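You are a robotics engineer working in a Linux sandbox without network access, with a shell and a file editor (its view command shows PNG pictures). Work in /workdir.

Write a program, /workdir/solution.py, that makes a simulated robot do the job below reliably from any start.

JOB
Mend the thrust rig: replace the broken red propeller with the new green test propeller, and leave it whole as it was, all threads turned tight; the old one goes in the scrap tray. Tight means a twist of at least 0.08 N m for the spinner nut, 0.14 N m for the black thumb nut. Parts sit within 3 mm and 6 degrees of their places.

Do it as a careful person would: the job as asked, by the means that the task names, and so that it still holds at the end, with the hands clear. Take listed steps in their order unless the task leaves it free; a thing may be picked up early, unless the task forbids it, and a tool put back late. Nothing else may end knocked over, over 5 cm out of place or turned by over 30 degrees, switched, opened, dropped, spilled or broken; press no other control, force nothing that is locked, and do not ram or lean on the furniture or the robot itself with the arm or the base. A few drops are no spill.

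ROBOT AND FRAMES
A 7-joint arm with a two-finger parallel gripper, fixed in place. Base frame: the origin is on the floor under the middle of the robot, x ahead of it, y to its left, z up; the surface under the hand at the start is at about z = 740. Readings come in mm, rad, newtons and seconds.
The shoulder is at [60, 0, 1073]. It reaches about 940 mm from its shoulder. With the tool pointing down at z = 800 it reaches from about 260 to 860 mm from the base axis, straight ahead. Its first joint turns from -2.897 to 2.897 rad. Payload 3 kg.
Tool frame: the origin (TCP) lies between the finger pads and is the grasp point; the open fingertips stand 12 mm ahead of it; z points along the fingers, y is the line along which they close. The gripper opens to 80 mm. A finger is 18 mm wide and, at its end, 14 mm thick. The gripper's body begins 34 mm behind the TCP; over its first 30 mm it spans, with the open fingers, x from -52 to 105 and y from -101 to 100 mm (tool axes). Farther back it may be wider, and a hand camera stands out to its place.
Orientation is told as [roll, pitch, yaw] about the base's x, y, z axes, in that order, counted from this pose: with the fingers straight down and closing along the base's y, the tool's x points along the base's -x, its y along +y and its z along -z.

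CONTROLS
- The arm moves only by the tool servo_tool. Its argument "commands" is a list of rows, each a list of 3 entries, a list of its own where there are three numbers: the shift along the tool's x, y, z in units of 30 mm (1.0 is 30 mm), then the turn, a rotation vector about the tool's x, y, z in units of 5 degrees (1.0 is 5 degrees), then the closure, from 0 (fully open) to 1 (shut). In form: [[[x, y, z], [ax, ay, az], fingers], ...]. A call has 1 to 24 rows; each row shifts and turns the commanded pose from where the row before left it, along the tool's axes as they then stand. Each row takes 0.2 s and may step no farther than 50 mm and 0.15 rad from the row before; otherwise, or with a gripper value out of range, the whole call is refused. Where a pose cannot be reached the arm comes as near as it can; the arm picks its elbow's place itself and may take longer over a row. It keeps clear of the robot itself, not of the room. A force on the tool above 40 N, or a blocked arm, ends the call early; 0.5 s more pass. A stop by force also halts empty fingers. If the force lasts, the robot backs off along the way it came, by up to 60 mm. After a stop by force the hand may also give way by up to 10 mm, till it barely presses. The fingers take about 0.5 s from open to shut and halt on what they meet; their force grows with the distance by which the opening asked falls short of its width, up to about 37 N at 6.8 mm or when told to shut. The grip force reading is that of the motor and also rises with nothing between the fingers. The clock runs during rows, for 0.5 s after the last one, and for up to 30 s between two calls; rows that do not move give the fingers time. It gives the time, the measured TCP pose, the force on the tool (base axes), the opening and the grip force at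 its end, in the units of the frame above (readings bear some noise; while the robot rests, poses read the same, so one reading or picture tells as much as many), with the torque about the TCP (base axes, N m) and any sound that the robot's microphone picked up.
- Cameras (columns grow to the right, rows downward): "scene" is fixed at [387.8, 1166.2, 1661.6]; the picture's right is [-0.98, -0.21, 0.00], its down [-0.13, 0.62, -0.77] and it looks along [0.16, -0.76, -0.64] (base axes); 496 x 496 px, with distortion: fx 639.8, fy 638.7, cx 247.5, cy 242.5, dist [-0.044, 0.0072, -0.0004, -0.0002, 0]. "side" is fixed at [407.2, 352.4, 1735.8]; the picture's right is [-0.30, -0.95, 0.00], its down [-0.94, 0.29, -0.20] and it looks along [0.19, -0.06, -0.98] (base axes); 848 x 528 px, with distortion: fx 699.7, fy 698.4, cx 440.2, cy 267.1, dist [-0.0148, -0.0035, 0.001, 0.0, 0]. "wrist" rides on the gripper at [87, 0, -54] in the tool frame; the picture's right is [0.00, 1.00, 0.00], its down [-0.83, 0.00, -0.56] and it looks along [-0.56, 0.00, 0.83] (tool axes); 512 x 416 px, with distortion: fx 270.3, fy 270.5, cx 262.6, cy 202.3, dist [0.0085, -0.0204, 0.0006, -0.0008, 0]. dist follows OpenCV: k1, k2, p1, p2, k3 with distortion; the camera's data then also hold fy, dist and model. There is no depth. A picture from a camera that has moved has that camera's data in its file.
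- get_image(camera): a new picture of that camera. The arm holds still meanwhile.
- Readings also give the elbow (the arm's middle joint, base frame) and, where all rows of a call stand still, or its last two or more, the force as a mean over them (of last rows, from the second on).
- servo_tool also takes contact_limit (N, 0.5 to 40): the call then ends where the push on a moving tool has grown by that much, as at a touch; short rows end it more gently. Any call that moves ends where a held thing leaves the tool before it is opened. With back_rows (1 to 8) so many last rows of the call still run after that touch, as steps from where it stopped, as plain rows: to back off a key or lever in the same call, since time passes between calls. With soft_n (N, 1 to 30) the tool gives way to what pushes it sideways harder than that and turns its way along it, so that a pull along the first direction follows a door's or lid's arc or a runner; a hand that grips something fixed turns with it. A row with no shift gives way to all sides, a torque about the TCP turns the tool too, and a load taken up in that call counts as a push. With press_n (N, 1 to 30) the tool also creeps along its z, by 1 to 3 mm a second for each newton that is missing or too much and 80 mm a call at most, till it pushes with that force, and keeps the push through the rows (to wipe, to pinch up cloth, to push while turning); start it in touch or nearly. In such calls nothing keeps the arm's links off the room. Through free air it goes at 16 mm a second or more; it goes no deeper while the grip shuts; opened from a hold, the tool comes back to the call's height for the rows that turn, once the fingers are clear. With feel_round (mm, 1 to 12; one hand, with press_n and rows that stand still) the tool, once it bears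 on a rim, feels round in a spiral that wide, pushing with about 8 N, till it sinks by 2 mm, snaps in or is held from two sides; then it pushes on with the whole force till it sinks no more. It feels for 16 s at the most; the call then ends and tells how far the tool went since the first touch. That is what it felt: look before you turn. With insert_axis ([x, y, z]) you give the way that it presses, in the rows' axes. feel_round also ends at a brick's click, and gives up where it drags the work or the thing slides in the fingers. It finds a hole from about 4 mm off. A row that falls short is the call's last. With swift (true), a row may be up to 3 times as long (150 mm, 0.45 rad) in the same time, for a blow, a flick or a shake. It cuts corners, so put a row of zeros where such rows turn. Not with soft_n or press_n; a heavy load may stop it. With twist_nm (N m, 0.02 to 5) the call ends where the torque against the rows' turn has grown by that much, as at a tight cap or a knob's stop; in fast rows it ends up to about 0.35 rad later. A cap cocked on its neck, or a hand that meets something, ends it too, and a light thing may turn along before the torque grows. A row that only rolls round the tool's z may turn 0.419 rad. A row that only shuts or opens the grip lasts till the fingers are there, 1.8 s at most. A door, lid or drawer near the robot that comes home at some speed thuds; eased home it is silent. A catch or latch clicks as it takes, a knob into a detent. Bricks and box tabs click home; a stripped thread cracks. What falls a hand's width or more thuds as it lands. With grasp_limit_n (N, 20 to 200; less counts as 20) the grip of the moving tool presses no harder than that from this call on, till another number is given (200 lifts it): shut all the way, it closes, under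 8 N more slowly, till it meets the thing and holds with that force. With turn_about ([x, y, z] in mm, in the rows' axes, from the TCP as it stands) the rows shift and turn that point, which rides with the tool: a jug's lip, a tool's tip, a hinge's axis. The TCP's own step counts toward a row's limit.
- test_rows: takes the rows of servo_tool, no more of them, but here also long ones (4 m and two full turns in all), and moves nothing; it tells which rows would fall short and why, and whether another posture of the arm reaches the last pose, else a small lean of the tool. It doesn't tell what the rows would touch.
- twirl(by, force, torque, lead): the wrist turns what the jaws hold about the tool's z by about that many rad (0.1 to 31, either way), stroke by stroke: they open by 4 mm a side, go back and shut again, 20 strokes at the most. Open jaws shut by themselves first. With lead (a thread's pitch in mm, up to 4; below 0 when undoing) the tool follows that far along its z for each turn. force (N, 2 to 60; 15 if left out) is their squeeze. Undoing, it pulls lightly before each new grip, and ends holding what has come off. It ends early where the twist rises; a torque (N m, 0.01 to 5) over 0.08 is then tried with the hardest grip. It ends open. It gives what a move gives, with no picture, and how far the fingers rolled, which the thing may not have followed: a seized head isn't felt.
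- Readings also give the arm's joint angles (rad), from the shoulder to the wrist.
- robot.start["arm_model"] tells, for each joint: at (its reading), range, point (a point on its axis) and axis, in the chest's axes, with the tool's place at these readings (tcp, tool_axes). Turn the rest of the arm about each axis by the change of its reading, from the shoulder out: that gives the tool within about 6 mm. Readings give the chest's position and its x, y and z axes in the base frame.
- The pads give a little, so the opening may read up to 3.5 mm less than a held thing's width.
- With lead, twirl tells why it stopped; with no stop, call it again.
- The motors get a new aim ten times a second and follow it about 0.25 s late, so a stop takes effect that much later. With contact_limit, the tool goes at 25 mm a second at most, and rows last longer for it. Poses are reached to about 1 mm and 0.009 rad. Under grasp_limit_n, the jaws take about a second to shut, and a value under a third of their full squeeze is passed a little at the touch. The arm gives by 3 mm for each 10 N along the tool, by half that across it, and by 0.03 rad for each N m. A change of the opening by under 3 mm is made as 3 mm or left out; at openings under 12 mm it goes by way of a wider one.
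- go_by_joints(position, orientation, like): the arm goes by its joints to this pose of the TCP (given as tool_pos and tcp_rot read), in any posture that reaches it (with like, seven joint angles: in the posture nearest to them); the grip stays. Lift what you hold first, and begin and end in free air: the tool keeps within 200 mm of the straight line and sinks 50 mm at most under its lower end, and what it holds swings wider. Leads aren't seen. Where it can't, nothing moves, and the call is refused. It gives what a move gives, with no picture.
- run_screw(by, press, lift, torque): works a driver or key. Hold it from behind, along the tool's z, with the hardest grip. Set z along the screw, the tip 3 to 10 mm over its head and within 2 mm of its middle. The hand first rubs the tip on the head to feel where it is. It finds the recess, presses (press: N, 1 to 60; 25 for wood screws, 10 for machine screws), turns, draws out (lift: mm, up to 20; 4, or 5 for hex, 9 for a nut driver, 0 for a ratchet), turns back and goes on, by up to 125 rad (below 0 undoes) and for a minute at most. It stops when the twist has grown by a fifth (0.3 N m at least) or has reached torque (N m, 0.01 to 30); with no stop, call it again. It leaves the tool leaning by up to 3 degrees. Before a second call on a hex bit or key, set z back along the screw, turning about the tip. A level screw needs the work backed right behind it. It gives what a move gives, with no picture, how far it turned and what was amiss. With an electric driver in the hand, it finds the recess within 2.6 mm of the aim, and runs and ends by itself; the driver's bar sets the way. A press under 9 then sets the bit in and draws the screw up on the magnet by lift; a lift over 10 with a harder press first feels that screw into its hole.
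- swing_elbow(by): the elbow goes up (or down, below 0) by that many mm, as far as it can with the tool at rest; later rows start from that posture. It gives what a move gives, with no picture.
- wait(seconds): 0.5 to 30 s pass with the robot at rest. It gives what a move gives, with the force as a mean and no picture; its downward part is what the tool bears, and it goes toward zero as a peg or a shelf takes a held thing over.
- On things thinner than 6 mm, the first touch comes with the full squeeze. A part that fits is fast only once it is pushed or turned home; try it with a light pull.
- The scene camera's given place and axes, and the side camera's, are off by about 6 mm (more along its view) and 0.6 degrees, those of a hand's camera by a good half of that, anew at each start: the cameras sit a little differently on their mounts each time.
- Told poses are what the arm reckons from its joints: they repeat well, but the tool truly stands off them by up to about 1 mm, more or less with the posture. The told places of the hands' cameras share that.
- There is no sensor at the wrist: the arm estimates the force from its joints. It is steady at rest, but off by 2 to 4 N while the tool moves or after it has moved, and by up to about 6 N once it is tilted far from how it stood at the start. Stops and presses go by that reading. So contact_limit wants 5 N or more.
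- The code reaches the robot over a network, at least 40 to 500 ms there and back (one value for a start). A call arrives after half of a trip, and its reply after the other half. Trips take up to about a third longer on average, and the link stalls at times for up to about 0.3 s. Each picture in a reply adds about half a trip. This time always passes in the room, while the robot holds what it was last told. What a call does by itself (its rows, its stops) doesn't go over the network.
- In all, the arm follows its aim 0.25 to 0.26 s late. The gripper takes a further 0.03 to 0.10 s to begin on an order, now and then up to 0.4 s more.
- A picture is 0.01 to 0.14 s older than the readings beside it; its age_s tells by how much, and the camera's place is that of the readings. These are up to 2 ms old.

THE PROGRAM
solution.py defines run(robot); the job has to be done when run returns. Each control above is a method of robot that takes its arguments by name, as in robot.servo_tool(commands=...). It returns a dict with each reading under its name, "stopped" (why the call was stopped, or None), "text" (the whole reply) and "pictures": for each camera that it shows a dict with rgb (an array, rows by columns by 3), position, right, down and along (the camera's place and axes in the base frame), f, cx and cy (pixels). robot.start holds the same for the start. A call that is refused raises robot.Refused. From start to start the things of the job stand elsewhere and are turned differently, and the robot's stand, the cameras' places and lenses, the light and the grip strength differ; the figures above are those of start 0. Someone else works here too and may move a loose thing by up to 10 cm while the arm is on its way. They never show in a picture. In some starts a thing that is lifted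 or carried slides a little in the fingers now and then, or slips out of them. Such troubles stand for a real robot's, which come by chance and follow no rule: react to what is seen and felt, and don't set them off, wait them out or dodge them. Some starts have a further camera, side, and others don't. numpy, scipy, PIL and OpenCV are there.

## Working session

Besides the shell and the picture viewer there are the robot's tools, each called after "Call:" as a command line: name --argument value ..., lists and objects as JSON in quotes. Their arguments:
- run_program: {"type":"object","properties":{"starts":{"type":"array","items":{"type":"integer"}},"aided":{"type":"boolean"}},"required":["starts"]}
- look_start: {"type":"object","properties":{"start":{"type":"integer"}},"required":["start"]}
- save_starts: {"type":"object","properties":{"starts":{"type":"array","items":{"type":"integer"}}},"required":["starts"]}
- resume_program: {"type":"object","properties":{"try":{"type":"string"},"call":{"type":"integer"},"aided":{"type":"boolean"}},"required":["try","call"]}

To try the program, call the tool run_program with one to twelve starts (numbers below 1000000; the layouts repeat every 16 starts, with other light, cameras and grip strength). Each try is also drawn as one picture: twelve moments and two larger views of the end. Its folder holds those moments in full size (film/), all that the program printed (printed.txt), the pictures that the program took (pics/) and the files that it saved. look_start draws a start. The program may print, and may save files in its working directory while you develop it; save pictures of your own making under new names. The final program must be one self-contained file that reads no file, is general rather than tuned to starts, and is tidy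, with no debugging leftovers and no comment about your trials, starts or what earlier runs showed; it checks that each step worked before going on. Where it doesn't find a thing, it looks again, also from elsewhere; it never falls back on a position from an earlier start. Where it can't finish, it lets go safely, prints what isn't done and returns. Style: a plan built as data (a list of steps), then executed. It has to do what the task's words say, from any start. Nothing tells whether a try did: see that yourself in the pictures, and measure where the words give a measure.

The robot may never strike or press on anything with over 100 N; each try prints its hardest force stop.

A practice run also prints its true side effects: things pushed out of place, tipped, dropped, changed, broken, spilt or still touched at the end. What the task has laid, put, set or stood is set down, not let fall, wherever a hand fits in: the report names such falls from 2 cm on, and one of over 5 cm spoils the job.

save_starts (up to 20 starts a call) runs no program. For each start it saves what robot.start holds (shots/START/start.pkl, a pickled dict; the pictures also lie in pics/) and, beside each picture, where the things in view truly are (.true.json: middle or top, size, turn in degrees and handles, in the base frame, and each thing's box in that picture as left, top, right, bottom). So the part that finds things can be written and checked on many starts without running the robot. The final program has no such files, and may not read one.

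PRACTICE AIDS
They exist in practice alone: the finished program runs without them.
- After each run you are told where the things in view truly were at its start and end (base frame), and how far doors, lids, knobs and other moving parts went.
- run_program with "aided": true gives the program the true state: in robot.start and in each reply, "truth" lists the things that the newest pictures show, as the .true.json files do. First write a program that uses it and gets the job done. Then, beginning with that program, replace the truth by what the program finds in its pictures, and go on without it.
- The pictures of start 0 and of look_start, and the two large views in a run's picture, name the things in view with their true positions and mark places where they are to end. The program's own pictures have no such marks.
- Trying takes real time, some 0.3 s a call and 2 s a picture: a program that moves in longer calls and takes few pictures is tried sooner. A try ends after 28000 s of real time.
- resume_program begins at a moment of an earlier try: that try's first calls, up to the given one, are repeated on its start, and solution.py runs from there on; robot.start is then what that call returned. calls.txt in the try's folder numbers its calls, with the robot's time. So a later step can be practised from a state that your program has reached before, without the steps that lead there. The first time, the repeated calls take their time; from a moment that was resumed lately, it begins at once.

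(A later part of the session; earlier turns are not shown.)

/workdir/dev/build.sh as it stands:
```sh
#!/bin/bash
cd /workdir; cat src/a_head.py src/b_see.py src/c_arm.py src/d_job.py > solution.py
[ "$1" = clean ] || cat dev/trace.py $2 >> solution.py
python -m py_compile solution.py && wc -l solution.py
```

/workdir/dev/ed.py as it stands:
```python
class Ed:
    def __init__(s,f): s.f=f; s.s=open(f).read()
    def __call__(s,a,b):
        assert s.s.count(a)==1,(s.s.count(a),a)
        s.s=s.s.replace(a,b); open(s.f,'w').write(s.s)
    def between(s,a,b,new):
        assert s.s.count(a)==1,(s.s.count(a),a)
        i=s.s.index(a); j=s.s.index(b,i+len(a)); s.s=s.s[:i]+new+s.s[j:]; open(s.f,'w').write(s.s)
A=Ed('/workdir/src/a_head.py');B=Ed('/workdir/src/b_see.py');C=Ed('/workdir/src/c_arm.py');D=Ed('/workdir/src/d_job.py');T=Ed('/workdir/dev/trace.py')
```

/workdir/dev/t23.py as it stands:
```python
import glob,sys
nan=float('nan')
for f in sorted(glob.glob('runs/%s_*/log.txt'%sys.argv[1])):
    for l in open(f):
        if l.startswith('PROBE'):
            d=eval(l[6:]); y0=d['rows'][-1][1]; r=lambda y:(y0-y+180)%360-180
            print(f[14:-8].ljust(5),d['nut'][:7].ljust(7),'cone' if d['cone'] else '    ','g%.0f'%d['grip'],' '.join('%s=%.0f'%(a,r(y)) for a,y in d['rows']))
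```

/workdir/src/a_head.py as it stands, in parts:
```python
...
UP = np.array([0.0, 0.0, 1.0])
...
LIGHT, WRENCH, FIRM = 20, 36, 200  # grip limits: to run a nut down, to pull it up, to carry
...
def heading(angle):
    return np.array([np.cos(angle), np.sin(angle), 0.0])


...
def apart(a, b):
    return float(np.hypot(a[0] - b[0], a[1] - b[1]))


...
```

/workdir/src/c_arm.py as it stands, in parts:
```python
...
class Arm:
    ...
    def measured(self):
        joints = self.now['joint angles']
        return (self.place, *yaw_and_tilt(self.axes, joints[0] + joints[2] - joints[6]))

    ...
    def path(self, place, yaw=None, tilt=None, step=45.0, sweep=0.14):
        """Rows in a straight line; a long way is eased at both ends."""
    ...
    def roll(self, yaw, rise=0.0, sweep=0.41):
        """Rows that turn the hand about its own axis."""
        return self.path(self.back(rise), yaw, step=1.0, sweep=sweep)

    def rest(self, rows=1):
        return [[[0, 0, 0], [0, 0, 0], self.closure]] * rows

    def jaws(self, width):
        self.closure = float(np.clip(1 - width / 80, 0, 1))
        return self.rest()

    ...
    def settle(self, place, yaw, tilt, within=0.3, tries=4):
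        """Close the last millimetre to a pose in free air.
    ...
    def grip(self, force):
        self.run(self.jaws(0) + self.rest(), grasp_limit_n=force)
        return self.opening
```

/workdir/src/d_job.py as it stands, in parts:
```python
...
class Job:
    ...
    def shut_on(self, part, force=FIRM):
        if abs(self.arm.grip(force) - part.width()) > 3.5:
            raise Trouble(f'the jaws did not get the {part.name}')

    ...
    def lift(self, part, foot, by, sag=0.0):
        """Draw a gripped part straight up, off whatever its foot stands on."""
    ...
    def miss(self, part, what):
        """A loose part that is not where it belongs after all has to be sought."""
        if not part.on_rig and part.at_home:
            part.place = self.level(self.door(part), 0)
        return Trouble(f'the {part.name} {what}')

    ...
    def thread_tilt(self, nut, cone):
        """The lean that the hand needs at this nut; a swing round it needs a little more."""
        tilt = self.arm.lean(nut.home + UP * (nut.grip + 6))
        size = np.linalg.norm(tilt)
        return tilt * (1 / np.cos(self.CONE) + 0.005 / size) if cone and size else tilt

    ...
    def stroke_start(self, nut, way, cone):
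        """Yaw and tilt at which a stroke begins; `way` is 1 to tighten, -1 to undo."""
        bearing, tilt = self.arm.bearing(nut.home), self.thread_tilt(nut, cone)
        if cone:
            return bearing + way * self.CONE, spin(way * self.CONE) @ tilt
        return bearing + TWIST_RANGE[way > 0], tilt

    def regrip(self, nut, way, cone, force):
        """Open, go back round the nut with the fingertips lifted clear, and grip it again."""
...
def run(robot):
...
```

```bash
cd /workdir; python dev/t23.py 048; L=runs/048_start16/log.txt; n=$(grep -n "is not on its thread" $L | head -1 | cut -d: -f1); sed -n "$((n-22)),$((n+42))p" $L | cut -c1-230
```

```text
2050  spinner      g42 light=0 pull1=-1 END=0 firm=0 firm=0 firm=0
2050  near th      g42 light=-19 pull0=-18 light=-17 pull1=-17 END=-13 firm=-2 firm=-1 firm=0
2050  far thu cone g42 light=-22 pull1=-17 END=-10 firm=-2 firm=0 firm=0
22    spinner      g48 light=0 pull1=0 END=0 firm=0 firm=0 firm=0
22    near th      g48 light=-26 pull1=-26 END=-19 firm=-2 firm=-1 firm=0
22    far thu cone g48 light=-27 pull1=-22 END=-12 firm=-1 firm=0 firm=0
28    spinner      g37 light=0 pull1=-1 END=0 firm=0 firm=0 firm=0
28    near th      g37 light=-15 pull1=-12 END=-3 firm=-2 firm=-1 firm=0
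28    far thu      g37 light=-13 pull1=-13 END=-3 firm=-2 firm=-1 firm=0
37    spinner      g35 light=0 pull1=-1 END=0 firm=0 firm=0 firm=0
37    near th      g35 light=-11 pull1=-10 END=-3 firm=-2 firm=-1 firm=0
37    far thu cone g35 light=-15 pull1=-14 END=-2 firm=-2 firm=-1 firm=0
40    spinner      g35 light=0 pull1=-1 END=0 firm=0 firm=0 firm=0
40    near th      g35 light=-12 pull1=-9 END=-3 firm=-2 firm=-1 firm=0
40    far thu      g35 light=-10 pull1=-13 END=-3 firm=-2 firm=-1 firm=0
6     spinner      g35 light=0 pull1=-2 END=0 firm=0 firm=0 firm=0
6     near th      g35 light=-17 pull1=-16 END=-6 firm=-3 firm=-1 firm=0
6     far thu cone g35 light=-14 pull1=-15 END=-2 firm=-1 firm=-1 firm=0
9     spinner      g39 light=0 pull1=-1 END=0 firm=0 firm=0 firm=0
9     near th      g39 light=-19 pull1=-17 END=-3 firm=-2 firm=-1 firm=0
9     far thu      g39 light=-15 pull1=-16 END=-2 firm=-1 firm=0 firm=0
 251  469.1 regrip<unscrew<hold  [625.3 411.3 838.6] y-1.22 [ 0.3 -0. ] F [ 0.2  0.7 -1.4] Tz -0.03 op 23.8 g 0.0 q0.8,0.8,-0.3,0.3 
 252  470.9 regrip<unscrew<hold  [625.2 412.3 831.8] y-1.21 [-0.1 -0.2] F [ 1.2 -0.9 -1.6] Tz 0.20 op 23.8 g 0.1 q0.9,0.8,-0.3,0.2 
 253  472.3 settle<regrip<unscrew  [624.6 411.6 833.8] y-1.21 [-0.1 -0.2] F [-0.9 -1.5 -2.5] Tz -0.02 op 23.8 g 0.1 q0.9,0.8,-0.3,0.2 
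 254  473.6 settle<regrip<unscrew  [625.6 411.6 833.1] y-1.21 [0.  0.4] F [-1.7 -2.4 -0.2] Tz 0.19 op 23.8 g 0.1 q0.8,0.8,-0.3,0.3 
 255  474.8 grip<shut_on<regrip grasp=200 [625.3 411.5 833.2] y-1.21 [0.  0.4] F [-3.4 -2.9  0.3] Tz 0.18 op 14.8 g 48.8 q0.8,0.8,-0.3,0.3 
 256  478.0 turn_nut<unscrew<hold  [625.2 411.4 834.1] y4.09 [-0.3  0.3] F [-3.7 -2.7 -2.7] Tz 0.16 op 14.8 g 49.1 q0.1,0.9,0.7,-0.7 
            = turn_nut False
 257  479.6 comes_free<unscrew<hold  [625.2 411.4 834.2] y4.09 [-0.3  0.4] F [-3.6 -2.8 -9.2] Tz 0.16 op 14.8 g 49.6 q0.1,0.9,0.7,-0.7 
 258  480.4 comes_free<unscrew<hold  [625.2 411.4 834.2] y4.09 [-0.2  0.3] F [-5.9 -4.8 -3.5] Tz 0.15 op 14.8 g 48.9 q0.1,0.9,0.7,-0.7 
            = comes_free False
 259  485.0 regrip<unscrew<hold  [626.2 411.4 839.6] y-1.22 [0.3 0.2] F [ 0.7 -0.8 -0.8] Tz 0.10 op 23.9 g 0.1 q0.8,0.8,-0.2,0.2 
 260  486.0 regrip<unscrew<hold  [624.9 411.9 833.2] y-1.22 [-0.3  0. ] F [ 0.2 -0.5 -0.6] Tz 0.16 op 23.9 g 0.1 q0.8,0.8,-0.2,0.2 
 261  487.1 grip<shut_on<regrip grasp=200 [625.1 412.  833.3] y-1.22 [-0.3  0. ] F [ 0.8 -0.1 -0.6] Tz 0.19 op 14.8 g 49.0 q0.8,0.8,-0.2,0.2 
 262  490.3 turn_nut<unscrew<hold  [624.8 413.1 834.7] y4.09 [-0.3  0.1] F [ 1.  -2.3 -1. ] Tz 0.00 op 14.3 g 49.2 q0.1,0.9,0.7,-0.7 
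            = turn_nut False
 263  491.9 comes_free<unscrew<hold  [624.9 412.1 837.5] y4.09 [-0.2  0.1] F [-0.2 -3.6 -0.7] Tz -0.08 op 14.3 g 49.1 q0.1,0.9,0.7,-0.7 
 264  492.7 comes_free<unscrew<hold  [625.  412.2 834.4] y4.09 [-0.2  0.1] F [ 0.3 -2.5 -1.5] Tz 0.06 op 14.3 g 49.3 q0.1,0.9,0.7,-0.7 
            = comes_free True
 265  495.9 regrip<unscrew<hold  [625.6 412.  839. ] y0.18 [-0.   0.2] F [-0.9 -1.5 -0.7] Tz 0.19 op 24.4 g 0.1 q0.6,0.7,0.0,-0.0 
 266  496.9 regrip<unscrew<hold  [624.4 411.8 834.5] y0.19 [-0.1  0.1] F [ 0.7 -1.6  0.1] Tz 0.13 op 24.4 g 0.1 q0.6,0.8,0.0,-0.0 
 267  498.2 settle<regrip<unscrew  [625.5 411.8 833.7] y0.19 [ 0.1 -0.3] F [-0.6 -1.3 -0.4] Tz 0.09 op 24.4 g 0.1 q0.6,0.8,0.0,-0.0 
 268  499.4 grip<shut_on<regrip grasp=200 [625.5 411.9 833.7] y0.19 [ 0.1 -0.3] F [-0.6 -1.3 -0.3] Tz 0.08 op 0.0 g 34.6 q0.6,0.8,0.0,-0.0 
!!!! take off the spinner nut: the spinner nut is not on its thread
 269  499.4 v045 look wrist [('spinner n', [535, 412, 748], -130, 90), ('broken re', [634, 419, 811], -141, 0)]
 270  500.7 recover  [625.5 411.8 833.7] y0.19 [ 0.1 -0.3] F [-0.6 -1.3 -0.4] Tz 0.09 op 30.0 g 0.1 q0.6,0.8,0.0,-0.0 
 271  504.3 recover conta=20 [624.9 411.7 905.8] y0.19 [ 0.1 -0.3] F [ 0.6 -1.6 -1.6] Tz 0.13 op 30.0 g 0.1 q0.6,0.6,0.0,-0.0 
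 272  507.3 travel<look_at<check_spot  [342.9 366.3 960. ] y0.92 [-0.   0.2] F [ 1.5 -1.7 -1. ] Tz 0.02 op 30.0 g 0.1 q0.7,-0.1,0.2,0.0 
 273  507.3 v046 look<look_at<check_spot wrist 
 274  508.7 regrip<unscrew<hold  [342.9 366.3 960.1] y0.92 [-0.   0.2] F [ 1.4 -1.7 -1. ] Tz 0.02 op 27.0 g 0.0 q0.7,-0.1,0.2,0.0 
 275  514.1 travel<regrip<unscrew  [625.2 411.7 905.5] y-1.22 [ 0. -0.] F [ 1.2 -2.8 -1.3] Tz 0.14 op 27.0 g 0.1 q0.7,0.6,-0.1,0.1 
 276  514.9 travel<regrip<unscrew  [625.  411.7 905.4] y-1.22 [ 0. -0.] F [ 1.2 -2.8 -1.3] Tz 0.13 op 27.0 g 0.0 q0.7,0.6,-0.1,0.1 
 277  518.8 creep<travel<regrip conta=12 [625.2 411.9 835.3] y-1.22 [ 0. -0.] F [-1.2 -2.2 -1.2] Tz 0.12 op 27.0 g 0.1 q0.7,0.8,-0.1,0.1 
 278  520.0 grip<shut_on<regrip grasp=200 [625.1 411.9 835.3] y-1.22 [ 0. -0.] F [-1.1 -1.9 -1.5] Tz 0.12 op 0.0 g 38.0 q0.7,0.8,-0.1,0.1 
!!!! take off the spinner nut: the jaws did not get the spinner nut
 279  520.0 v047 look wrist [('spinner n', [535, 412, 748], -130, 90), ('broken re', [634, 419, 811], -141, 0)]
 280  521.3 recover  [625.1 411.9 835.3] y-1.22 [ 0. -0.] F [-1.1 -1.8 -1.6] Tz 0.10 op 30.0 g 0.0 q0.7,0.8,-0.1,0.1 
 281  524.7 recover conta=20 [625.4 411.8 905.6] y-1.22 [ 0. -0.] F [ 0.8 -2.9 -1.1] Tz -0.05 op 30.0 g 0.1 q0.7,0.6,-0.1,0.1 
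 282  529.1 travel<look_at<check_spot  [341.7 365.4 958.8] y0.92 [-0.1 -0.3] F [ 0.  -0.8 -0.1] Tz 0.15 op 30.0 g 0.0 q0.5,-0.1,0.4,0.1 
 283  530.5 square_elbow<travel<look_at  [ 341.6  366.  1009.3] y0.92 [-0.  -0.3] F [-0.3  0.1 -0.5] Tz 0.01 op 30.0 g 0.2 q0.5,-0.2,0.4,0.1 
 284  531.9 square_elbow<travel<look_at  [ 341.7  366.  1009.3] y0.92 [-0.1 -0.3] F [-0.6 -1.2 -1.5] Tz 0.06 op 30.0 g 0.1 q0.9,-0.2,0.0,-0.0 
 285  533.3 square_elbow<travel<look_at  [341.7 366.6 960.3] y0.92 [0.2 0.1] F [-1.4 -1.6  2.4] Tz 0.08 op 30.0 g 0.1 q0.9,-0.1,0.0,0.0 
 286  533.3 v048 look<look_at<check_spot wrist 
 287  534.2 regrip<unscrew<hold  [341.7 366.6 960.4] y0.92 [0.2 0.1] F [-1.4 -1.6  2.4] Tz 0.07 op 27.0 g 0.1 q0.9,-0.1,0.0,0.0 
 288  539.6 travel<regrip<unscrew  [625.7 411.  904.4] y-1.22 [-0.3  0.1] F [-0.2 -1.4  0.7] Tz 0.17 op 27.0 g 0.0 q0.8,0.7,-0.2,0.2 
 289  540.4 travel<regrip<unscrew  [625.6 411.1 904.7] y-1.22 [-0.3  0. ] F [-0.2 -1.5  0.8] Tz 0.16 op 27.0 g 0.1 q0.8,0.7,-0.2,0.2 
 290  544.1 creep<travel<regrip conta=12 [626.2 410.9 834.7] y-1.22 [-0.3  0. ] F [ 1.4 -0.6 -0.5] Tz 0.07 op 27.0 g 0.1 q0.8,0.8,-0.2,0.2 
 291  545.5 settle<regrip<unscrew  [625.  410.9 834. ] y-1.22 [-0.3  0. ] F [-0.5 -1.   1.3] Tz 0.16 op 27.0 g 0.1 q0.8,0.8,-0.2,0.2 
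 292  546.9 settle<regrip<unscrew  [625.4 412.2 834.7] y-1.22 [ 0.3 -0.1] F [-0.2 -1.6 -0.4] Tz 0.02 op 27.0 g 0.1 q0.8,0.8,-0.2,0.2 
 293  548.1 grip<shut_on<regrip grasp=200 [625.4 412.2 834.8] y-1.22 [ 0.3 -0.1] F [-0.2 -1.7 -0.4] Tz 0.03 op 0.0 g 37.8 q0.8,0.8,-0.2,0.2 
!!!! take off the spinner nut: the jaws did not get the spinner nut
 294  548.1 v049 look wrist [('spinner n', [535, 412, 748], -130, 90), ('broken re', [634, 419, 811], -141, 0)]
 295  549.4 recover  [625.4 412.2 834.8] y-1.22 [ 0.3 -0.1] F [-0.2 -1.7 -0.4] Tz 0.01 op 30.0 g 0.0 q0.8,0.8,-0.2,0.2 
 296  553.0 recover conta=20 [625.1 411.9 905.6] y-1.22 [ 0.3 -0.1] F [-0.2 -2.3 -1. ] Tz -0.04 op 30.0 g 0.1 q0.8,0.7,-0.2,0.2 
 297  557.4 travel<look_at<check_spot  [341.8 366.6 960.2] y0.91 [-0.1 -0.1] F [ 1.8 -1.   0. ] Tz 0.06 op 30.0 g 0.0 q0.6,-0.1,0.3,0.0 
 298  557.4 v050 look<look_at<check_spot wrist 
 299  558.8 regrip<unscrew<hold  [342.  366.6 960.2] y0.91 [-0.1 -0.1] F [ 1.7 -1.  -0. ] Tz 0.06 op 27.0 g 0.1 q0.6,-0.1,0.3,0.0 
 300  564.1 travel<regrip<unscrew  [625.1 412.8 904.1] y-1.22 [-0.1  0.2] F [0.7 0.  1.3] Tz 0.05 op 27.0 g 0.0 q0.7,0.6,-0.0,0.0 
 301  564.9 travel<regrip<unscrew  [625.1 412.7 904.2] y-1.22 [-0.   0.1] F [0.7 0.1 1.2] Tz 0.07 op 27.0 g 0.1 q0.7,0.6,-0.0,0.0 
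 302  568.7 creep<travel<regrip conta=12 [625.2 412.8 834.1] y-1.22 [-0.   0.1] F [-1.4 -1.2 -0.4] Tz 0.17 op 27.0 g 0.1 q0.7,0.8,-0.0,0.0 
 303  570.1 settle<regrip<unscrew  [624.9 411.3 834.1] y-1.22 [-0.1  0.2] F [-1.7 -0.8 -0.7] Tz 0.09 op 27.0 g 0.0 q0.7,0.8,-0.0,0.0 
 304  571.2 grip<shut_on<regrip grasp=200 [624.9 411.4 834.2] y-1.22 [-0.   0.1] F [-1.8 -0.8 -0.7] Tz 0.07 op 0.0 g 37.9 q0.7,0.8,-0.0,0.0 
!!!! take off the spinner nut: the jaws did not get the spinner nut
 305  571.2 v051 look wrist [('spinner n', [535, 412, 748], -130, 90), ('broken re', [634, 419, 811], -141, 0)]
 306  573.0 recover  [624.9 411.4 834.2] y-1.22 [-0.   0.1] F [-1.8 -0.8 -0.7] Tz 0.09 op 30.0 g 0.1 q0.7,0.8,-0.0,0.0 
 307  576.5 recover conta=20 [625.1 411.  904.8] y-1.22 [-0.   0.1] F [ 1.1 -1.4 -1.7] Tz 0.08 op 30.0 g 0.0 q0.7,0.6,-0.0,0.0 
```

```bash
cd /workdir
python - <<'EOF'
exec(open('dev/ed.py').read())
D('''        arm.settle(pose, arm.measured()[1], tilt, within=0.7, tries=2)
        self.shut_on(nut, force)
''','''        arm.settle(pose, arm.measured()[1], tilt, within=0.7, tries=2)
        if abs(arm.grip(force) - nut.wide) > 3.5:
            if arm.opening < nut.wide / 2:
                nut.on_rig, nut.fell = False, True
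            raise self.miss(nut, 'is not to be gripped on its thread')
''')
D('''        """Turn the nut till a pull lifts it, then take it off with the hand's back to the rig."""
        leaning = self.thread_tilt(nut, cone=False).any()
''','''        """Turn the nut till a pull lifts it, take it off, and turn the hand's back to the rig."""
        arm = self.arm
        leaning = self.thread_tilt(nut, cone=False).any()
''')
D('''        nut.rise = nut.lead_in
        try:
            self.regrip(nut, -1, True, FIRM)
        except Trouble:
            raise self.miss(nut, 'is not on its thread')
        self.lift(nut, nut.home + UP * nut.rise, 10)
''','''        nut.rise = nut.lead_in
        if leaning or not nut.on_rig:
            self.regrip(nut, -1, True, FIRM)
        self.lift(nut, nut.home + UP * nut.rise, 10)
        arm.run(arm.roll(self.stroke_start(nut, -1, True)[0]) + arm.rest())
''')
EOF
cat > dev/x13.py <<'EOF'


# a freed nut is lost unnoticed, once for each nut named here
_free13 = Job.comes_free
_lose13 = {'spinner nut', 'far thumb nut'}
def _comes13(self):
    free = _free13(self)
    arm = self.arm
    nut = min(self.nuts, key=lambda n: apart(n.home, arm.place))
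    if free and nut.name in _lose13 and _sys._getframe(1).f_code.co_name == 'unscrew':
        _lose13.discard(nut.name)
        aim = arm.aim
        arm.run(arm.path(aim + UP * 10, step=3) + arm.path(aim + UP * 10 - heading(self.away) * 14, step=4) + arm.jaws(40) + arm.rest(4)
                + arm.path(aim + UP * 10, step=4) + arm.path(aim, step=4) + arm.rest())
        return False
    return free
Job.comes_free = _comes13
EOF
dev/build.sh dev dev/x13.py; grep -n "def unscrew" -A26 src/d_job.py
```

```text
1933 solution.py
874:    def unscrew(self, nut):
875-        """Turn the nut till a pull lifts it, take it off, and turn the hand's back to the rig."""
876-        arm = self.arm
877-        leaning = self.thread_tilt(nut, cone=False).any()
878-        if nut.on_rig:
879-            self.sight_post(nut)
880-            if leaning:
881-                self.regrip(nut, -1, True, FIRM)
882-                self.turn_nut(nut, -1, True)
883-            for _ in range(16):
884-                self.regrip(nut, -1, False, LIGHT if leaning else FIRM)
885-                self.turn_nut(nut, -1, False)
886-                if nut.rise > nut.lead_in - 1.5 and self.comes_free():
887-                    break
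888-            else:
889-                raise GiveUp(f'the {nut.name} does not come off')
890-        nut.rise = nut.lead_in
891-        if leaning or not nut.on_rig:
892-            self.regrip(nut, -1, True, FIRM)
893-        self.lift(nut, nut.home + UP * nut.rise, 10)
894-        arm.run(arm.roll(self.stroke_start(nut, -1, True)[0]) + arm.rest())
895-
896-    def sight_post(self, nut):
897-        """Take a thumb nut's place anew with the arm in the posture that it will work in."""
898-        if not nut.along or nut.rise:
899-            return
900-        arm, rig = self.arm, self.rig
```

Call:
run_program --starts '[16,6,40,9,28,2074,19,45]' --aided true

```text
start 16: the program ran to its end; ended at 937 s after 500 calls; force stops 0; side effects: none; picture: runs/049_start16/film.png
truly, at the start (base frame, mm): green test propeller middle [540.0, 96.0, 762.0], turned -78.0 degrees; propeller guard middle [625.0, 412.0, 850.0], turned -90.0 degrees; spinner nut middle [625.0, 412.0, 826.0], turned -90.0 degrees; black thumb nut middle [625.0, 330.0, 850.0], turned -90.0 degrees; black thumb nut middle [625.0, 494.0, 850.0], turned -90.0 degrees; broken red propeller middle [634.0, 418.0, 811.0], turned -145.0 degrees; scrap tray top [686.0, 221.0, 744.0], turned 92.0 degrees
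truly, at the end (base frame, mm): green test propeller middle [540.0, 96.0, 762.0], turned -78.0 degrees; propeller guard middle [412.0, 240.0, 751.0], turned -90.0 degrees; spinner nut middle [607.0, 396.0, 755.0], turned -129.0 degrees; black thumb nut middle [468.0, 560.0, 746.0], turned -38.0 degrees; black thumb nut middle [396.0, 502.0, 746.0], turned 58.0 degrees; broken red propeller middle [625.0, 424.0, 811.0], turned -91.0 degrees; scrap tray top [686.0, 221.0, 744.0], turned 92.0 degrees
take off the far thumb nut: the far thumb nut is not to be gripped on its thread
take off the spinner nut: the spinner nut is not to be gripped on its thread
take off the spinner nut: the jaws did not get the spinner nut
take off the spinner nut: the jaws did not get the spinner nut
take off the spinner nut: the jaws did not get the spinner nut
take off the spinner nut: the jaws did not get the spinner nut
take off the spinner nut: the spinner nut is not to be seen
take off the spinner nut: the spinner nut is not to be seen
take off the spinner nut: the spinner nut is not to be seen
Stopped at "take off the spinner nut": GiveUp('8 tries failed').
Not done: take off the spinner nut; put the red propeller in the scrap tray; put the green propeller on the shaft; look over the rig with its new propeller; screw the spinner nut on tight; put the guard on its posts; look over the rig with its guard; screw the near thumb nut on tight; screw the far thumb nut on tight; check the guard; take the hand clear.

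start 6: the program ran to its end; ended at 370 s after 216 calls; force stops 0; side effects: none; picture: runs/049_start6/film.png
truly, at the start (base frame, mm): green test propeller middle [661.0, 73.0, 762.0], turned -91.0 degrees; propeller guard middle [725.0, 412.0, 850.0], turned -90.0 degrees; spinner nut middle [725.0, 412.0, 826.0], turned -90.0 degrees; black thumb nut middle [725.0, 330.0, 850.0], turned -90.0 degrees; black thumb nut middle [725.0, 494.0, 850.0], turned -90.0 degrees; broken red propeller middle [734.0, 418.0, 811.0], turned -145.0 degrees; scrap tray top [790.0, 90.0, 744.0], turned -90.0 degrees
truly, at the end (base frame, mm): green test propeller middle [661.0, 73.0, 762.0], turned -91.0 degrees; propeller guard middle [725.0, 412.0, 850.0], turned -90.0 degrees; spinner nut middle [725.0, 412.0, 826.0], turned -90.0 degrees; black thumb nut middle [551.0, 538.0, 746.0], turned -48.0 degrees; black thumb nut middle [702.0, 496.0, 754.0], turned -144.0 degrees; broken red propeller middle [734.0, 418.0, 811.0], turned -145.0 degrees; scrap tray top [790.0, 90.0, 744.0], turned -90.0 degrees; timer battery middle [650.0, 640.0, 751.0], turned -82.0 degrees; timer cover middle [798.0, 642.0, 758.0], turned 0.0 degrees; propeller peg middle [661.0, 73.0, 753.0], turned -91.0 degrees; scrap tray middle [790.0, 90.0, 755.0], turned -90.0 degrees; thrust rig leaflet middle [1030.0, 344.0, 873.0], turned -89.0 degrees
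take off the far thumb nut: the far thumb nut is not to be gripped on its thread
take off the far thumb nut: there is no room for the hand at the far thumb nut
take off the far thumb nut: there is no room for the hand at the far thumb nut
take off the far thumb nut: there is no room for the hand at the far thumb nut
take off the far thumb nut: there is no room for the hand at the far thumb nut
take off the far thumb nut: there is no room for the hand at the far thumb nut
take off the far thumb nut: there is no room for the hand at the far thumb nut
take off the far thumb nut: there is no room for the hand at the far thumb nut
Stopped at "take off the far thumb nut": GiveUp('8 tries failed').
Not done: take off the far thumb nut; take off the guard; note how the blades stand; look over the open rig; take off the spinner nut; put the red propeller in the scrap tray; put the green propeller on the shaft; look over the rig with its new propeller; screw the spinner nut on tight; put the guard on its posts; look over the rig with its guard; screw the near thumb nut on tight; screw the far thumb nut on tight; check the guard; take the hand clear.

start 40: the program ran to its end; ended at 1978 s after 960 calls; force stops 1, the hardest at 40 N; side effects: none; picture: runs/049_start40/film.png
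truly, at the start (base frame, mm): green test propeller middle [593.0, 330.0, 762.0], turned -79.0 degrees; propeller guard middle [433.0, 592.0, 850.0], turned -45.0 degrees; spinner nut middle [433.0, 592.0, 826.0], turned -45.0 degrees; black thumb nut middle [491.0, 534.0, 850.0], turned -45.0 degrees; black thumb nut middle [375.0, 650.0, 850.0], turned -45.0 degrees; broken red propeller middle [435.0, 603.0, 811.0], turned -100.0 degrees; scrap tray top [707.0, 410.0, 744.0], turned -45.0 degrees; propeller peg middle [593.0, 330.0, 753.0], turned -79.0 degrees; timer battery middle [219.0, 700.0, 751.0], turned -37.0 degrees
truly, at the end (base frame, mm): green test propeller middle [433.0, 592.0, 811.0], turned -99.0 degrees; propeller guard middle [433.0, 592.0, 850.0], turned -45.0 degrees; spinner nut middle [433.0, 592.0, 826.0], turned -32.0 degrees; black thumb nut middle [491.0, 534.0, 850.0], turned -50.0 degrees; black thumb nut middle [375.0, 650.0, 850.0], turned 150.0 degrees; broken red propeller middle [709.0, 394.0, 748.0], turned 136.0 degrees; scrap tray top [707.0, 410.0, 744.0], turned -45.0 degrees; propeller peg middle [593.0, 330.0, 753.0], turned -79.0 degrees; timer battery middle [219.0, 700.0, 751.0], turned -37.0 degrees
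take off the far thumb nut: the far thumb nut is not to be gripped on its thread
take off the spinner nut: the spinner nut is not to be gripped on its thread
screw the far thumb nut on tight: stopped in row 1: the force on the tool passed its limit at 40 N (the readings are from after the stop); the commanded pose is now the measured one
screw the far thumb nut on tight: the far thumb nut sank too far onto its stud, and has been turned over
The rig is mended.

start 9: the program ran to its end; ended at 1478 s after 771 calls; force stops 0; side effects: none; picture: runs/049_start9/film.png
truly, at the start (base frame, mm): green test propeller middle [499.0, 103.0, 762.0], turned -96.0 degrees; propeller guard middle [625.0, 362.0, 850.0], turned -90.0 degrees; spinner nut middle [625.0, 362.0, 826.0], turned -90.0 degrees; black thumb nut middle [625.0, 280.0, 850.0], turned -90.0 degrees; black thumb nut middle [625.0, 444.0, 850.0], turned -90.0 degrees; broken red propeller middle [634.0, 368.0, 811.0], turned -145.0 degrees; scrap tray top [690.0, 40.0, 744.0], turned -90.0 degrees; propeller peg middle [499.0, 103.0, 753.0], turned -96.0 degrees
truly, at the end (base frame, mm): green test propeller middle [625.0, 362.0, 811.0], turned -144.0 degrees; propeller guard middle [625.0, 362.0, 850.0], turned -90.0 degrees; spinner nut middle [625.0, 362.0, 826.0], turned -114.0 degrees; black thumb nut middle [625.0, 280.0, 850.0], turned -77.0 degrees; black thumb nut middle [625.0, 444.0, 850.0], turned 169.0 degrees; broken red propeller middle [680.0, 30.0, 748.0], turned 87.0 degrees; scrap tray top [690.0, 40.0, 744.0], turned -90.0 degrees; propeller peg middle [499.0, 103.0, 753.0], turned -96.0 degrees; scrap tray middle [690.0, 40.0, 755.0], turned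 -90.0 degrees
take off the far thumb nut: the far thumb nut is not to be gripped on its thread
take off the spinner nut: the spinner nut is not to be gripped on its thread
The rig is mended.

start 28: the program ran to its end; ended at 1834 s after 964 calls; force stops 0; side effects: none; picture: runs/049_start28/film.png
truly, at the start (base frame, mm): green test propeller middle [573.0, 35.0, 762.0], turned -60.0 degrees; propeller guard middle [675.0, 362.0, 850.0], turned -90.0 degrees; spinner nut middle [675.0, 362.0, 826.0], turned -90.0 degrees; black thumb nut middle [675.0, 280.0, 850.0], turned -90.0 degrees; black thumb nut middle [675.0, 444.0, 850.0], turned -90.0 degrees; broken red propeller middle [684.0, 368.0, 811.0], turned -145.0 degrees; scrap tray top [740.0, 40.0, 744.0], turned -90.0 degrees; timer battery middle [600.0, 590.0, 751.0], turned -82.0 degrees
truly, at the end (base frame, mm): green test propeller middle [675.0, 362.0, 811.0], turned 36.0 degrees; propeller guard middle [675.0, 362.0, 850.0], turned -90.0 degrees; spinner nut middle [675.0, 362.0, 826.0], turned 125.0 degrees; black thumb nut middle [675.0, 280.0, 850.0], turned -113.0 degrees; black thumb nut middle [675.0, 444.0, 850.0], turned -160.0 degrees; broken red propeller middle [728.0, 48.0, 748.0], turned -88.0 degrees; scrap tray top [740.0, 40.0, 744.0], turned -90.0 degrees; propeller peg middle [572.0, 34.0, 753.0], turned -60.0 degrees
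take off the far thumb nut: the far thumb nut is not to be gripped on its thread
take off the spinner nut: the spinner nut is not to be gripped on its thread
screw the far thumb nut on tight: the far thumb nut sank too far onto its stud, and has been turned over
The rig is mended.

start 2074: the program ran to its end; ended at 1717 s after 936 calls; force stops 0; side effects: none; picture: runs/049_start2074/film.png
truly, at the start (base frame, mm): green test propeller middle [334.0, 398.0, 762.0], turned -70.0 degrees; propeller guard middle [292.0, 663.0, 850.0], turned -45.0 degrees; spinner nut middle [292.0, 663.0, 826.0], turned -45.0 degrees; black thumb nut middle [350.0, 605.0, 850.0], turned -45.0 degrees; black thumb nut middle [234.0, 721.0, 850.0], turned -45.0 degrees; broken red propeller middle [294.0, 674.0, 811.0], turned -100.0 degrees; scrap tray top [566.0, 481.0, 744.0], turned -45.0 degrees
truly, at the end (base frame, mm): green test propeller middle [292.0, 663.0, 811.0], turned -99.0 degrees; propeller guard middle [293.0, 663.0, 850.0], turned -45.0 degrees; spinner nut middle [292.0, 663.0, 826.0], turned 54.0 degrees; black thumb nut middle [350.0, 605.0, 850.0], turned -20.0 degrees; black thumb nut middle [234.0, 721.0, 850.0], turned 169.0 degrees; broken red propeller middle [568.0, 468.0, 748.0], turned 136.0 degrees; scrap tray top [566.0, 481.0, 744.0], turned -45.0 degrees; propeller peg middle [334.0, 398.0, 753.0], turned -70.0 degrees
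take off the far thumb nut: the far thumb nut is not to be gripped on its thread
take off the spinner nut: the spinner nut is not to be gripped on its thread
screw the spinner nut on tight: the fingers felt nothing where they should
screw the far thumb nut on tight: the far thumb nut sank too far onto its stud, and has been turned over
The rig is mended.

start 19: the program ran to its end; ended at 358 s after 217 calls; force stops 0; side effects: none; picture: runs/049_start19/film.png
truly, at the start (base frame, mm): green test propeller middle [508.0, 259.0, 762.0], turned -116.0 degrees; propeller guard middle [675.0, 462.0, 850.0], turned -90.0 degrees; spinner nut middle [675.0, 462.0, 826.0], turned -90.0 degrees; black thumb nut middle [675.0, 380.0, 850.0], turned -90.0 degrees; black thumb nut middle [675.0, 544.0, 850.0], turned -90.0 degrees; broken red propeller middle [684.0, 468.0, 811.0], turned -145.0 degrees; scrap tray top [740.0, 140.0, 744.0], turned -90.0 degrees
truly, at the end (base frame, mm): green test propeller middle [508.0, 259.0, 762.0], turned -116.0 degrees; propeller guard middle [675.0, 462.0, 850.0], turned -90.0 degrees; spinner nut middle [675.0, 462.0, 826.0], turned -90.0 degrees; black thumb nut middle [447.0, 375.0, 746.0], turned -43.0 degrees; black thumb nut middle [680.0, 521.0, 754.0], turned 23.0 degrees; broken red propeller middle [684.0, 468.0, 811.0], turned -145.0 degrees; scrap tray top [740.0, 140.0, 744.0], turned -90.0 degrees; propeller peg middle [508.0, 259.0, 753.0], turned -116.0 degrees; timer battery middle [600.0, 690.0, 751.0], turned -82.0 degrees; timer cover middle [748.0, 692.0, 758.0], turned 0.0 degrees; thrust rig leaflet middle [963.0, 384.0, 873.0], turned -85.0 degrees; scrap tray middle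 [740.0, 140.0, 755.0], turned -90.0 degrees
take off the far thumb nut: the far thumb nut is not to be gripped on its thread
take off the far thumb nut: there is no room for the hand at the far thumb nut
take off the far thumb nut: there is no room for the hand at the far thumb nut
take off the far thumb nut: there is no room for the hand at the far thumb nut
take off the far thumb nut: there is no room for the hand at the far thumb nut
take off the far thumb nut: there is no room for the hand at the far thumb nut
take off the far thumb nut: there is no room for the hand at the far thumb nut
take off the far thumb nut: there is no room for the hand at the far thumb nut
Stopped at "take off the far thumb nut": GiveUp('8 tries failed').
Not done: take off the far thumb nut; take off the guard; note how the blades stand; look over the open rig; take off the spinner nut; put the red propeller in the scrap tray; put the green propeller on the shaft; look over the rig with its new propeller; screw the spinner nut on tight; put the guard on its posts; look over the rig with its guard; screw the near thumb nut on tight; screw the far thumb nut on tight; check the guard; take the hand clear.

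start 45: the program ran to its end; ended at 2426 s after 1270 calls; force stops 0; side effects: none; picture: runs/049_start45/film.png
truly, at the start (base frame, mm): green test propeller middle [513.0, 225.0, 762.0], turned -74.0 degrees; propeller guard middle [675.0, 412.0, 850.0], turned -90.0 degrees; spinner nut middle [675.0, 412.0, 826.0], turned -90.0 degrees; black thumb nut middle [675.0, 330.0, 850.0], turned -90.0 degrees; black thumb nut middle [675.0, 494.0, 850.0], turned -90.0 degrees; broken red propeller middle [684.0, 418.0, 811.0], turned -145.0 degrees; scrap tray top [740.0, 90.0, 744.0], turned -90.0 degrees
truly, at the end (base frame, mm): green test propeller middle [675.0, 413.0, 811.0], turned -144.0 degrees; propeller guard middle [675.0, 412.0, 850.0], turned -90.0 degrees; spinner nut middle [675.0, 412.0, 826.0], turned 169.0 degrees; black thumb nut middle [675.0, 330.0, 850.0], turned -77.0 degrees; black thumb nut middle [675.0, 494.0, 850.0], turned -74.0 degrees; broken red propeller middle [732.0, 104.0, 748.0], turned -93.0 degrees; scrap tray top [740.0, 90.0, 744.0], turned -90.0 degrees; propeller peg middle [513.0, 225.0, 753.0], turned -74.0 degrees; scrap tray middle [740.0, 90.0, 755.0], turned -90.0 degrees
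take off the far thumb nut: the far thumb nut is not to be gripped on its thread
take off the spinner nut: the spinner nut is not to be gripped on its thread
take off the spinner nut: the jaws did not get the spinner nut
put the red propeller in the scrap tray: stopped in row 11: the held thing left the tool; the commanded pose is now the measured one
put the red propeller in the scrap tray: the red propeller is not where it was seen
screw the spinner nut on tight: the spinner nut does not stand up
put the guard on its posts: the jaws did not get the guard
screw the far thumb nut on tight: the far thumb nut sank too far onto its stud, and has been turned over
The rig is mended.
```

```bash
cd /workdir; for s in 16 9 40 28; do L=runs/049_start$s/log.txt; grep -n -B3 -A2 " unscrew<hold" $L | head -8 | cut -c1-200; echo; done; grep -n -B8 -A3 "passed its limit" runs/049_start40/log.txt | head -30 | cut -c1-220
```

```text
123-  91  160.6 v018 look<unscrew<hold wrist [('p guard', [625, 412, 850], -90, 0), ('spinner n', [625, 412, 826], -90, 0), ('black thu', [625, 330, 857], -175, 0), ('broken re', [634, 418, 811], -145
124-  92  162.3 lift<unscrew<hold conta=11 [625.5 329.4 874.4] y3.99 [-0.1  0.1] F [-0.7 -1.7 -1.1] Tz 0.03 op 19.5 g 48.7 q-0.2,0.8,0.8,-0.7 
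125-  93  162.3 v019 look<unscrew<hold wrist [('p guard', [625, 412, 850], -90, 0), ('spinner n', [625, 412, 826], -90, 0), ('black thu', [625, 330, 867], -175, 0), ('broken re', [634, 418, 811], -145
126:  94  165.4 unscrew<hold<take_off  [626.1 329.1 874.3] y0.08 [0.1 0. ] F [ 0.1 -1.8  2.6] Tz 0.05 op 19.5 g 49.3 q0.4,0.6,0.1,-0.1 
127-            = roomiest (([469.19, 559.81, 755.1 ]), (0.07825987533330414), ([-0., -0.,  0.]))
128-  95  171.1 carry<lower_onto<set_aside  [530.2 404.6 870. ] y0.09 [ 0. -0.] F [-0.6  0.6 -1.7] Tz 0.03 op 19.5 g 49.2 q0.6,0.5,0.2,-0.1 

117-  85  153.6 v018 look<unscrew<hold wrist [('p guard', [625, 362, 850], -90, 0), ('spinner n', [625, 362, 826], -90, 0), ('black thu', [625, 280, 856], -180, 0), ('broken re', [634, 368, 811], -145
118-  86  155.5 lift<unscrew<hold conta=11 [625.4 278.9 874.5] y3.92 [ 0.2 -0.2] F [ 1.9 -1.4  0.9] Tz 0.10 op 19.8 g 39.3 q-0.0,0.6,0.5,-0.4 
119-  87  155.5 v019 look<unscrew<hold wrist [('p guard', [625, 362, 850], -90, 0), ('spinner n', [625, 362, 826], -90, 0), ('black thu', [625, 279, 867], -180, 0), ('broken re', [634, 368, 811], -145
120:  88  158.8 unscrew<hold<take_off  [625.1 279.1 874.1] y0.02 [0.1 0. ] F [ 2.4 -0.1  3.2] Tz 0.04 op 19.8 g 39.2 q0.6,0.5,-0.2,0.1 
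121-            = roomiest (([449.95, 237.86, 754.9 ]), (0.009971885745155173), ([-0.,  0.,  0.]))
122-  89  164.2 carry<lower_onto<set_aside  [450.2 239.6 768.7] y0.01 [-0.1  0.3] F [ 2.8 -0.5  1.9] Tz 0.02 op 19.8 g 39.1 q0.7,0.4,-0.1,0.2 

121-  89  172.3 v018 look<unscrew<hold wrist [('p guard', [433, 592, 850], -45, 0), ('spinner n', [433, 592, 826], -45, 0), ('black thu', [491, 534, 856], -134, 0), ('broken re', [435, 603, 811], -100
122-  90  174.4 lift<unscrew<hold conta=11 [491.1 533.3 873.7] y4.35 [-0.1 -0.3] F [-0.3  1.6 -0.4] Tz -0.05 op 20.1 g 34.9 q0.3,0.8,0.8,-0.7 
123-  91  174.4 v019 look<unscrew<hold wrist [('p guard', [433, 592, 850], -45, 0), ('spinner n', [433, 592, 826], -45, 0), ('black thu', [491, 534, 866], -134, 0), ('broken re', [435, 603, 811], -100
124:  92  177.8 unscrew<hold<take_off  [491.6 533.2 873.6] y0.45 [ 0.  -0.2] F [0.5 0.7 0.7] Tz 0.02 op 20.1 g 35.2 q0.8,0.6,0.1,-0.1 
125-            = roomiest (([397.68, 379.95, 754.8 ]), (0.44113324896055817), ([0., 0., 0.]))
126-  93  183.5 carry<lower_onto<set_aside  [395.3 380.7 769.3] y0.43 [-0.1  0.2] F [1.1 0.2 0.3] Tz 0.11 op 20.1 g 34.4 q0.8,0.5,0.1,-0.1 

117-  85  152.1 v018 look<unscrew<hold wrist [('p guard', [675, 362, 850], -90, 0), ('spinner n', [675, 362, 826], -90, 0), ('black thu', [675, 280, 855], -177, 0), ('broken re', [684, 368, 811], -145
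118-  86  153.9 lift<unscrew<hold conta=11 [674.9 279.3 874.6] y3.88 [-0.3 -0.3] F [ 1.5  1.  -1.8] Tz 0.04 op 19.4 g 37.1 q-0.2,0.8,0.8,-0.7 
119-  87  153.9 v019 look<unscrew<hold wrist [('p guard', [675, 362, 850], -90, 0), ('spinner n', [675, 362, 826], -90, 0), ('black thu', [675, 279, 866], -177, 0), ('broken re', [684, 368, 811], -145
120:  88  156.9 unscrew<hold<take_off  [674.5 280.3 874.7] y-0.01 [-0.3  0. ] F [0.2 1.4 1.8] Tz -0.03 op 19.4 g 37.3 q0.4,0.6,0.1,-0.1 
121-            = roomiest (([606.44, 157.4 , 754.4 ]), (-0.02330224563717298), ([ 0., -0.,  0.]))
122-  89  161.6 carry<lower_onto<set_aside  [605.8 157.4 769.2] y-0.03 [-0.1 -0.2] F [ 1.2 -0.7 -0.8] Tz -0.02 op 19.4 g 37.2 q0.2,0.6,0.1,-0.1 

902- 722 1474.9 creep<lower_onto<set_aside conta=12 [305.5 372.5 777.5] y-0.20 [ -6.2 -29.4] F [-0.1 -0.9 -1. ] Tz 0.15 op 19.8 g 33.5 q2.1,0.7,-0.9,-0.1 
903- 723 1480.5 touch<lower_onto<set_aside conta=5 [305.3 372.1 758.7] y-0.20 [ -6.2 -29.4] F [ 0.2 -0.7 -1.1] Tz 0.08 op 19.8 g 34.2 q2.1,0.7,-0.8,-0.1 
904- 724 1481.7 touch<lower_onto<set_aside  [305.4 372.2 757. ] y-0.20 [ -6.2 -29.4] F [-0.3 -0.9 -1.1] Tz 0.26 op 19.8 g 34.0 q2.1,0.7,-0.8,-0.1 
905- 725 1483.6 touch<lower_onto<set_aside conta=5 [305.1 372.3 755.3] y-0.20 [ -6.2 -29.4] F [ 0.1 -1.7 -0.7] Tz 0.26 op 19.8 g 33.9 q2.1,0.7,-0.8,-0.1 stopped in row 6: the force on the tool changed by as much as was a
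906- 726 1484.8 touch<lower_onto<set_aside  [305.1 372.2 755.2] y-0.20 [ -6.1 -29.4] F [ 0.2 -3.1  5.4] Tz 0.26 op 19.8 g 33.5 q2.1,0.7,-0.8,-0.1 
907- 727 1485.8 touch<lower_onto<set_aside  [305.1 372.2 755.2] y-0.20 [ -6.2 -29.4] F [ 0.2 -2.5  3. ] Tz 0.26 op 19.8 g 33.8 q2.1,0.7,-0.8,-0.1 
908-            = touch 755.2
909- 728 1485.8 v113 look<set_aside<tip_over wrist [('black thu', [308, 372, 751], -164, 161)]
910: 729 1487.4 let_go<set_aside<tip_over  [304.6 372.4 755.4] y-0.20 [ -6.2 -29.4] F [-1.9 -4.   4.9] Tz 0.20 op 33.9 g 0.0 q2.1,0.7,-0.8,-0.1 stopped in row 1: the force on the tool passed its limit at 40 N (the readin
911:!!!! screw the far thumb nut on tight: stopped in row 1: the force on the tool passed its limit at 40 N (the readings are from after the stop); the commanded pose is now the measured one
912- 730 1487.4 v114 look wrist [('black thu', [309, 370, 746], -163, 180)]
913- 731 1489.2 recover  [304.6 372.5 755.3] y-0.20 [ -6.2 -29.4] F [-0.8 -1.7 -2. ] Tz 0.21 op 42.0 g 0.1 q2.1,0.7,-0.8,-0.1 
914- 732 1494.7 recover conta=20 [245.6 384.3 858.3] y-0.20 [ -6.2 -29.4] F [ 1.5 -0.7 -1.7] Tz 0.01 op 42.0 g 0.1 q2.6,0.4,-1.3,-0.3 
```

```bash
cd /workdir; python - <<'EOF'
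exec(open('dev/ed.py').read())
D('''        """Turn the nut till a pull lifts it, take it off, and turn the hand's back to the rig."""
        arm = self.arm
''','''        """Turn the nut till a pull lifts it, then take it off with the hand's back to the rig.

        A loose thumb nut stays on its long stud while the hand goes back round it; the spinner has to be kept hold of.
        """
''')
D('''        if leaning or not nut.on_rig:
            self.regrip(nut, -1, True, FIRM)
        self.lift(nut, nut.home + UP * nut.rise, 10)
        arm.run(arm.roll(self.stroke_start(nut, -1, True)[0]) + arm.rest())
''','''        kept = nut is self.spinner and nut.on_rig
        if not kept:
            self.regrip(nut, -1, True, FIRM)
        self.lift(nut, nut.home + UP * nut.rise, 10)
        if kept:
            self.arm.run(self.arm.roll(self.stroke_start(nut, -1, True)[0]))
''')
EOF
dev/build.sh dev; awk 'length>120' src/*.py | head; rm -rf keep/src_050; cp -r src keep/src_050; df -h /workdir | tail -1
```

```text
1920 solution.py
/dev/vda        252G   19G   63G  23% /
```

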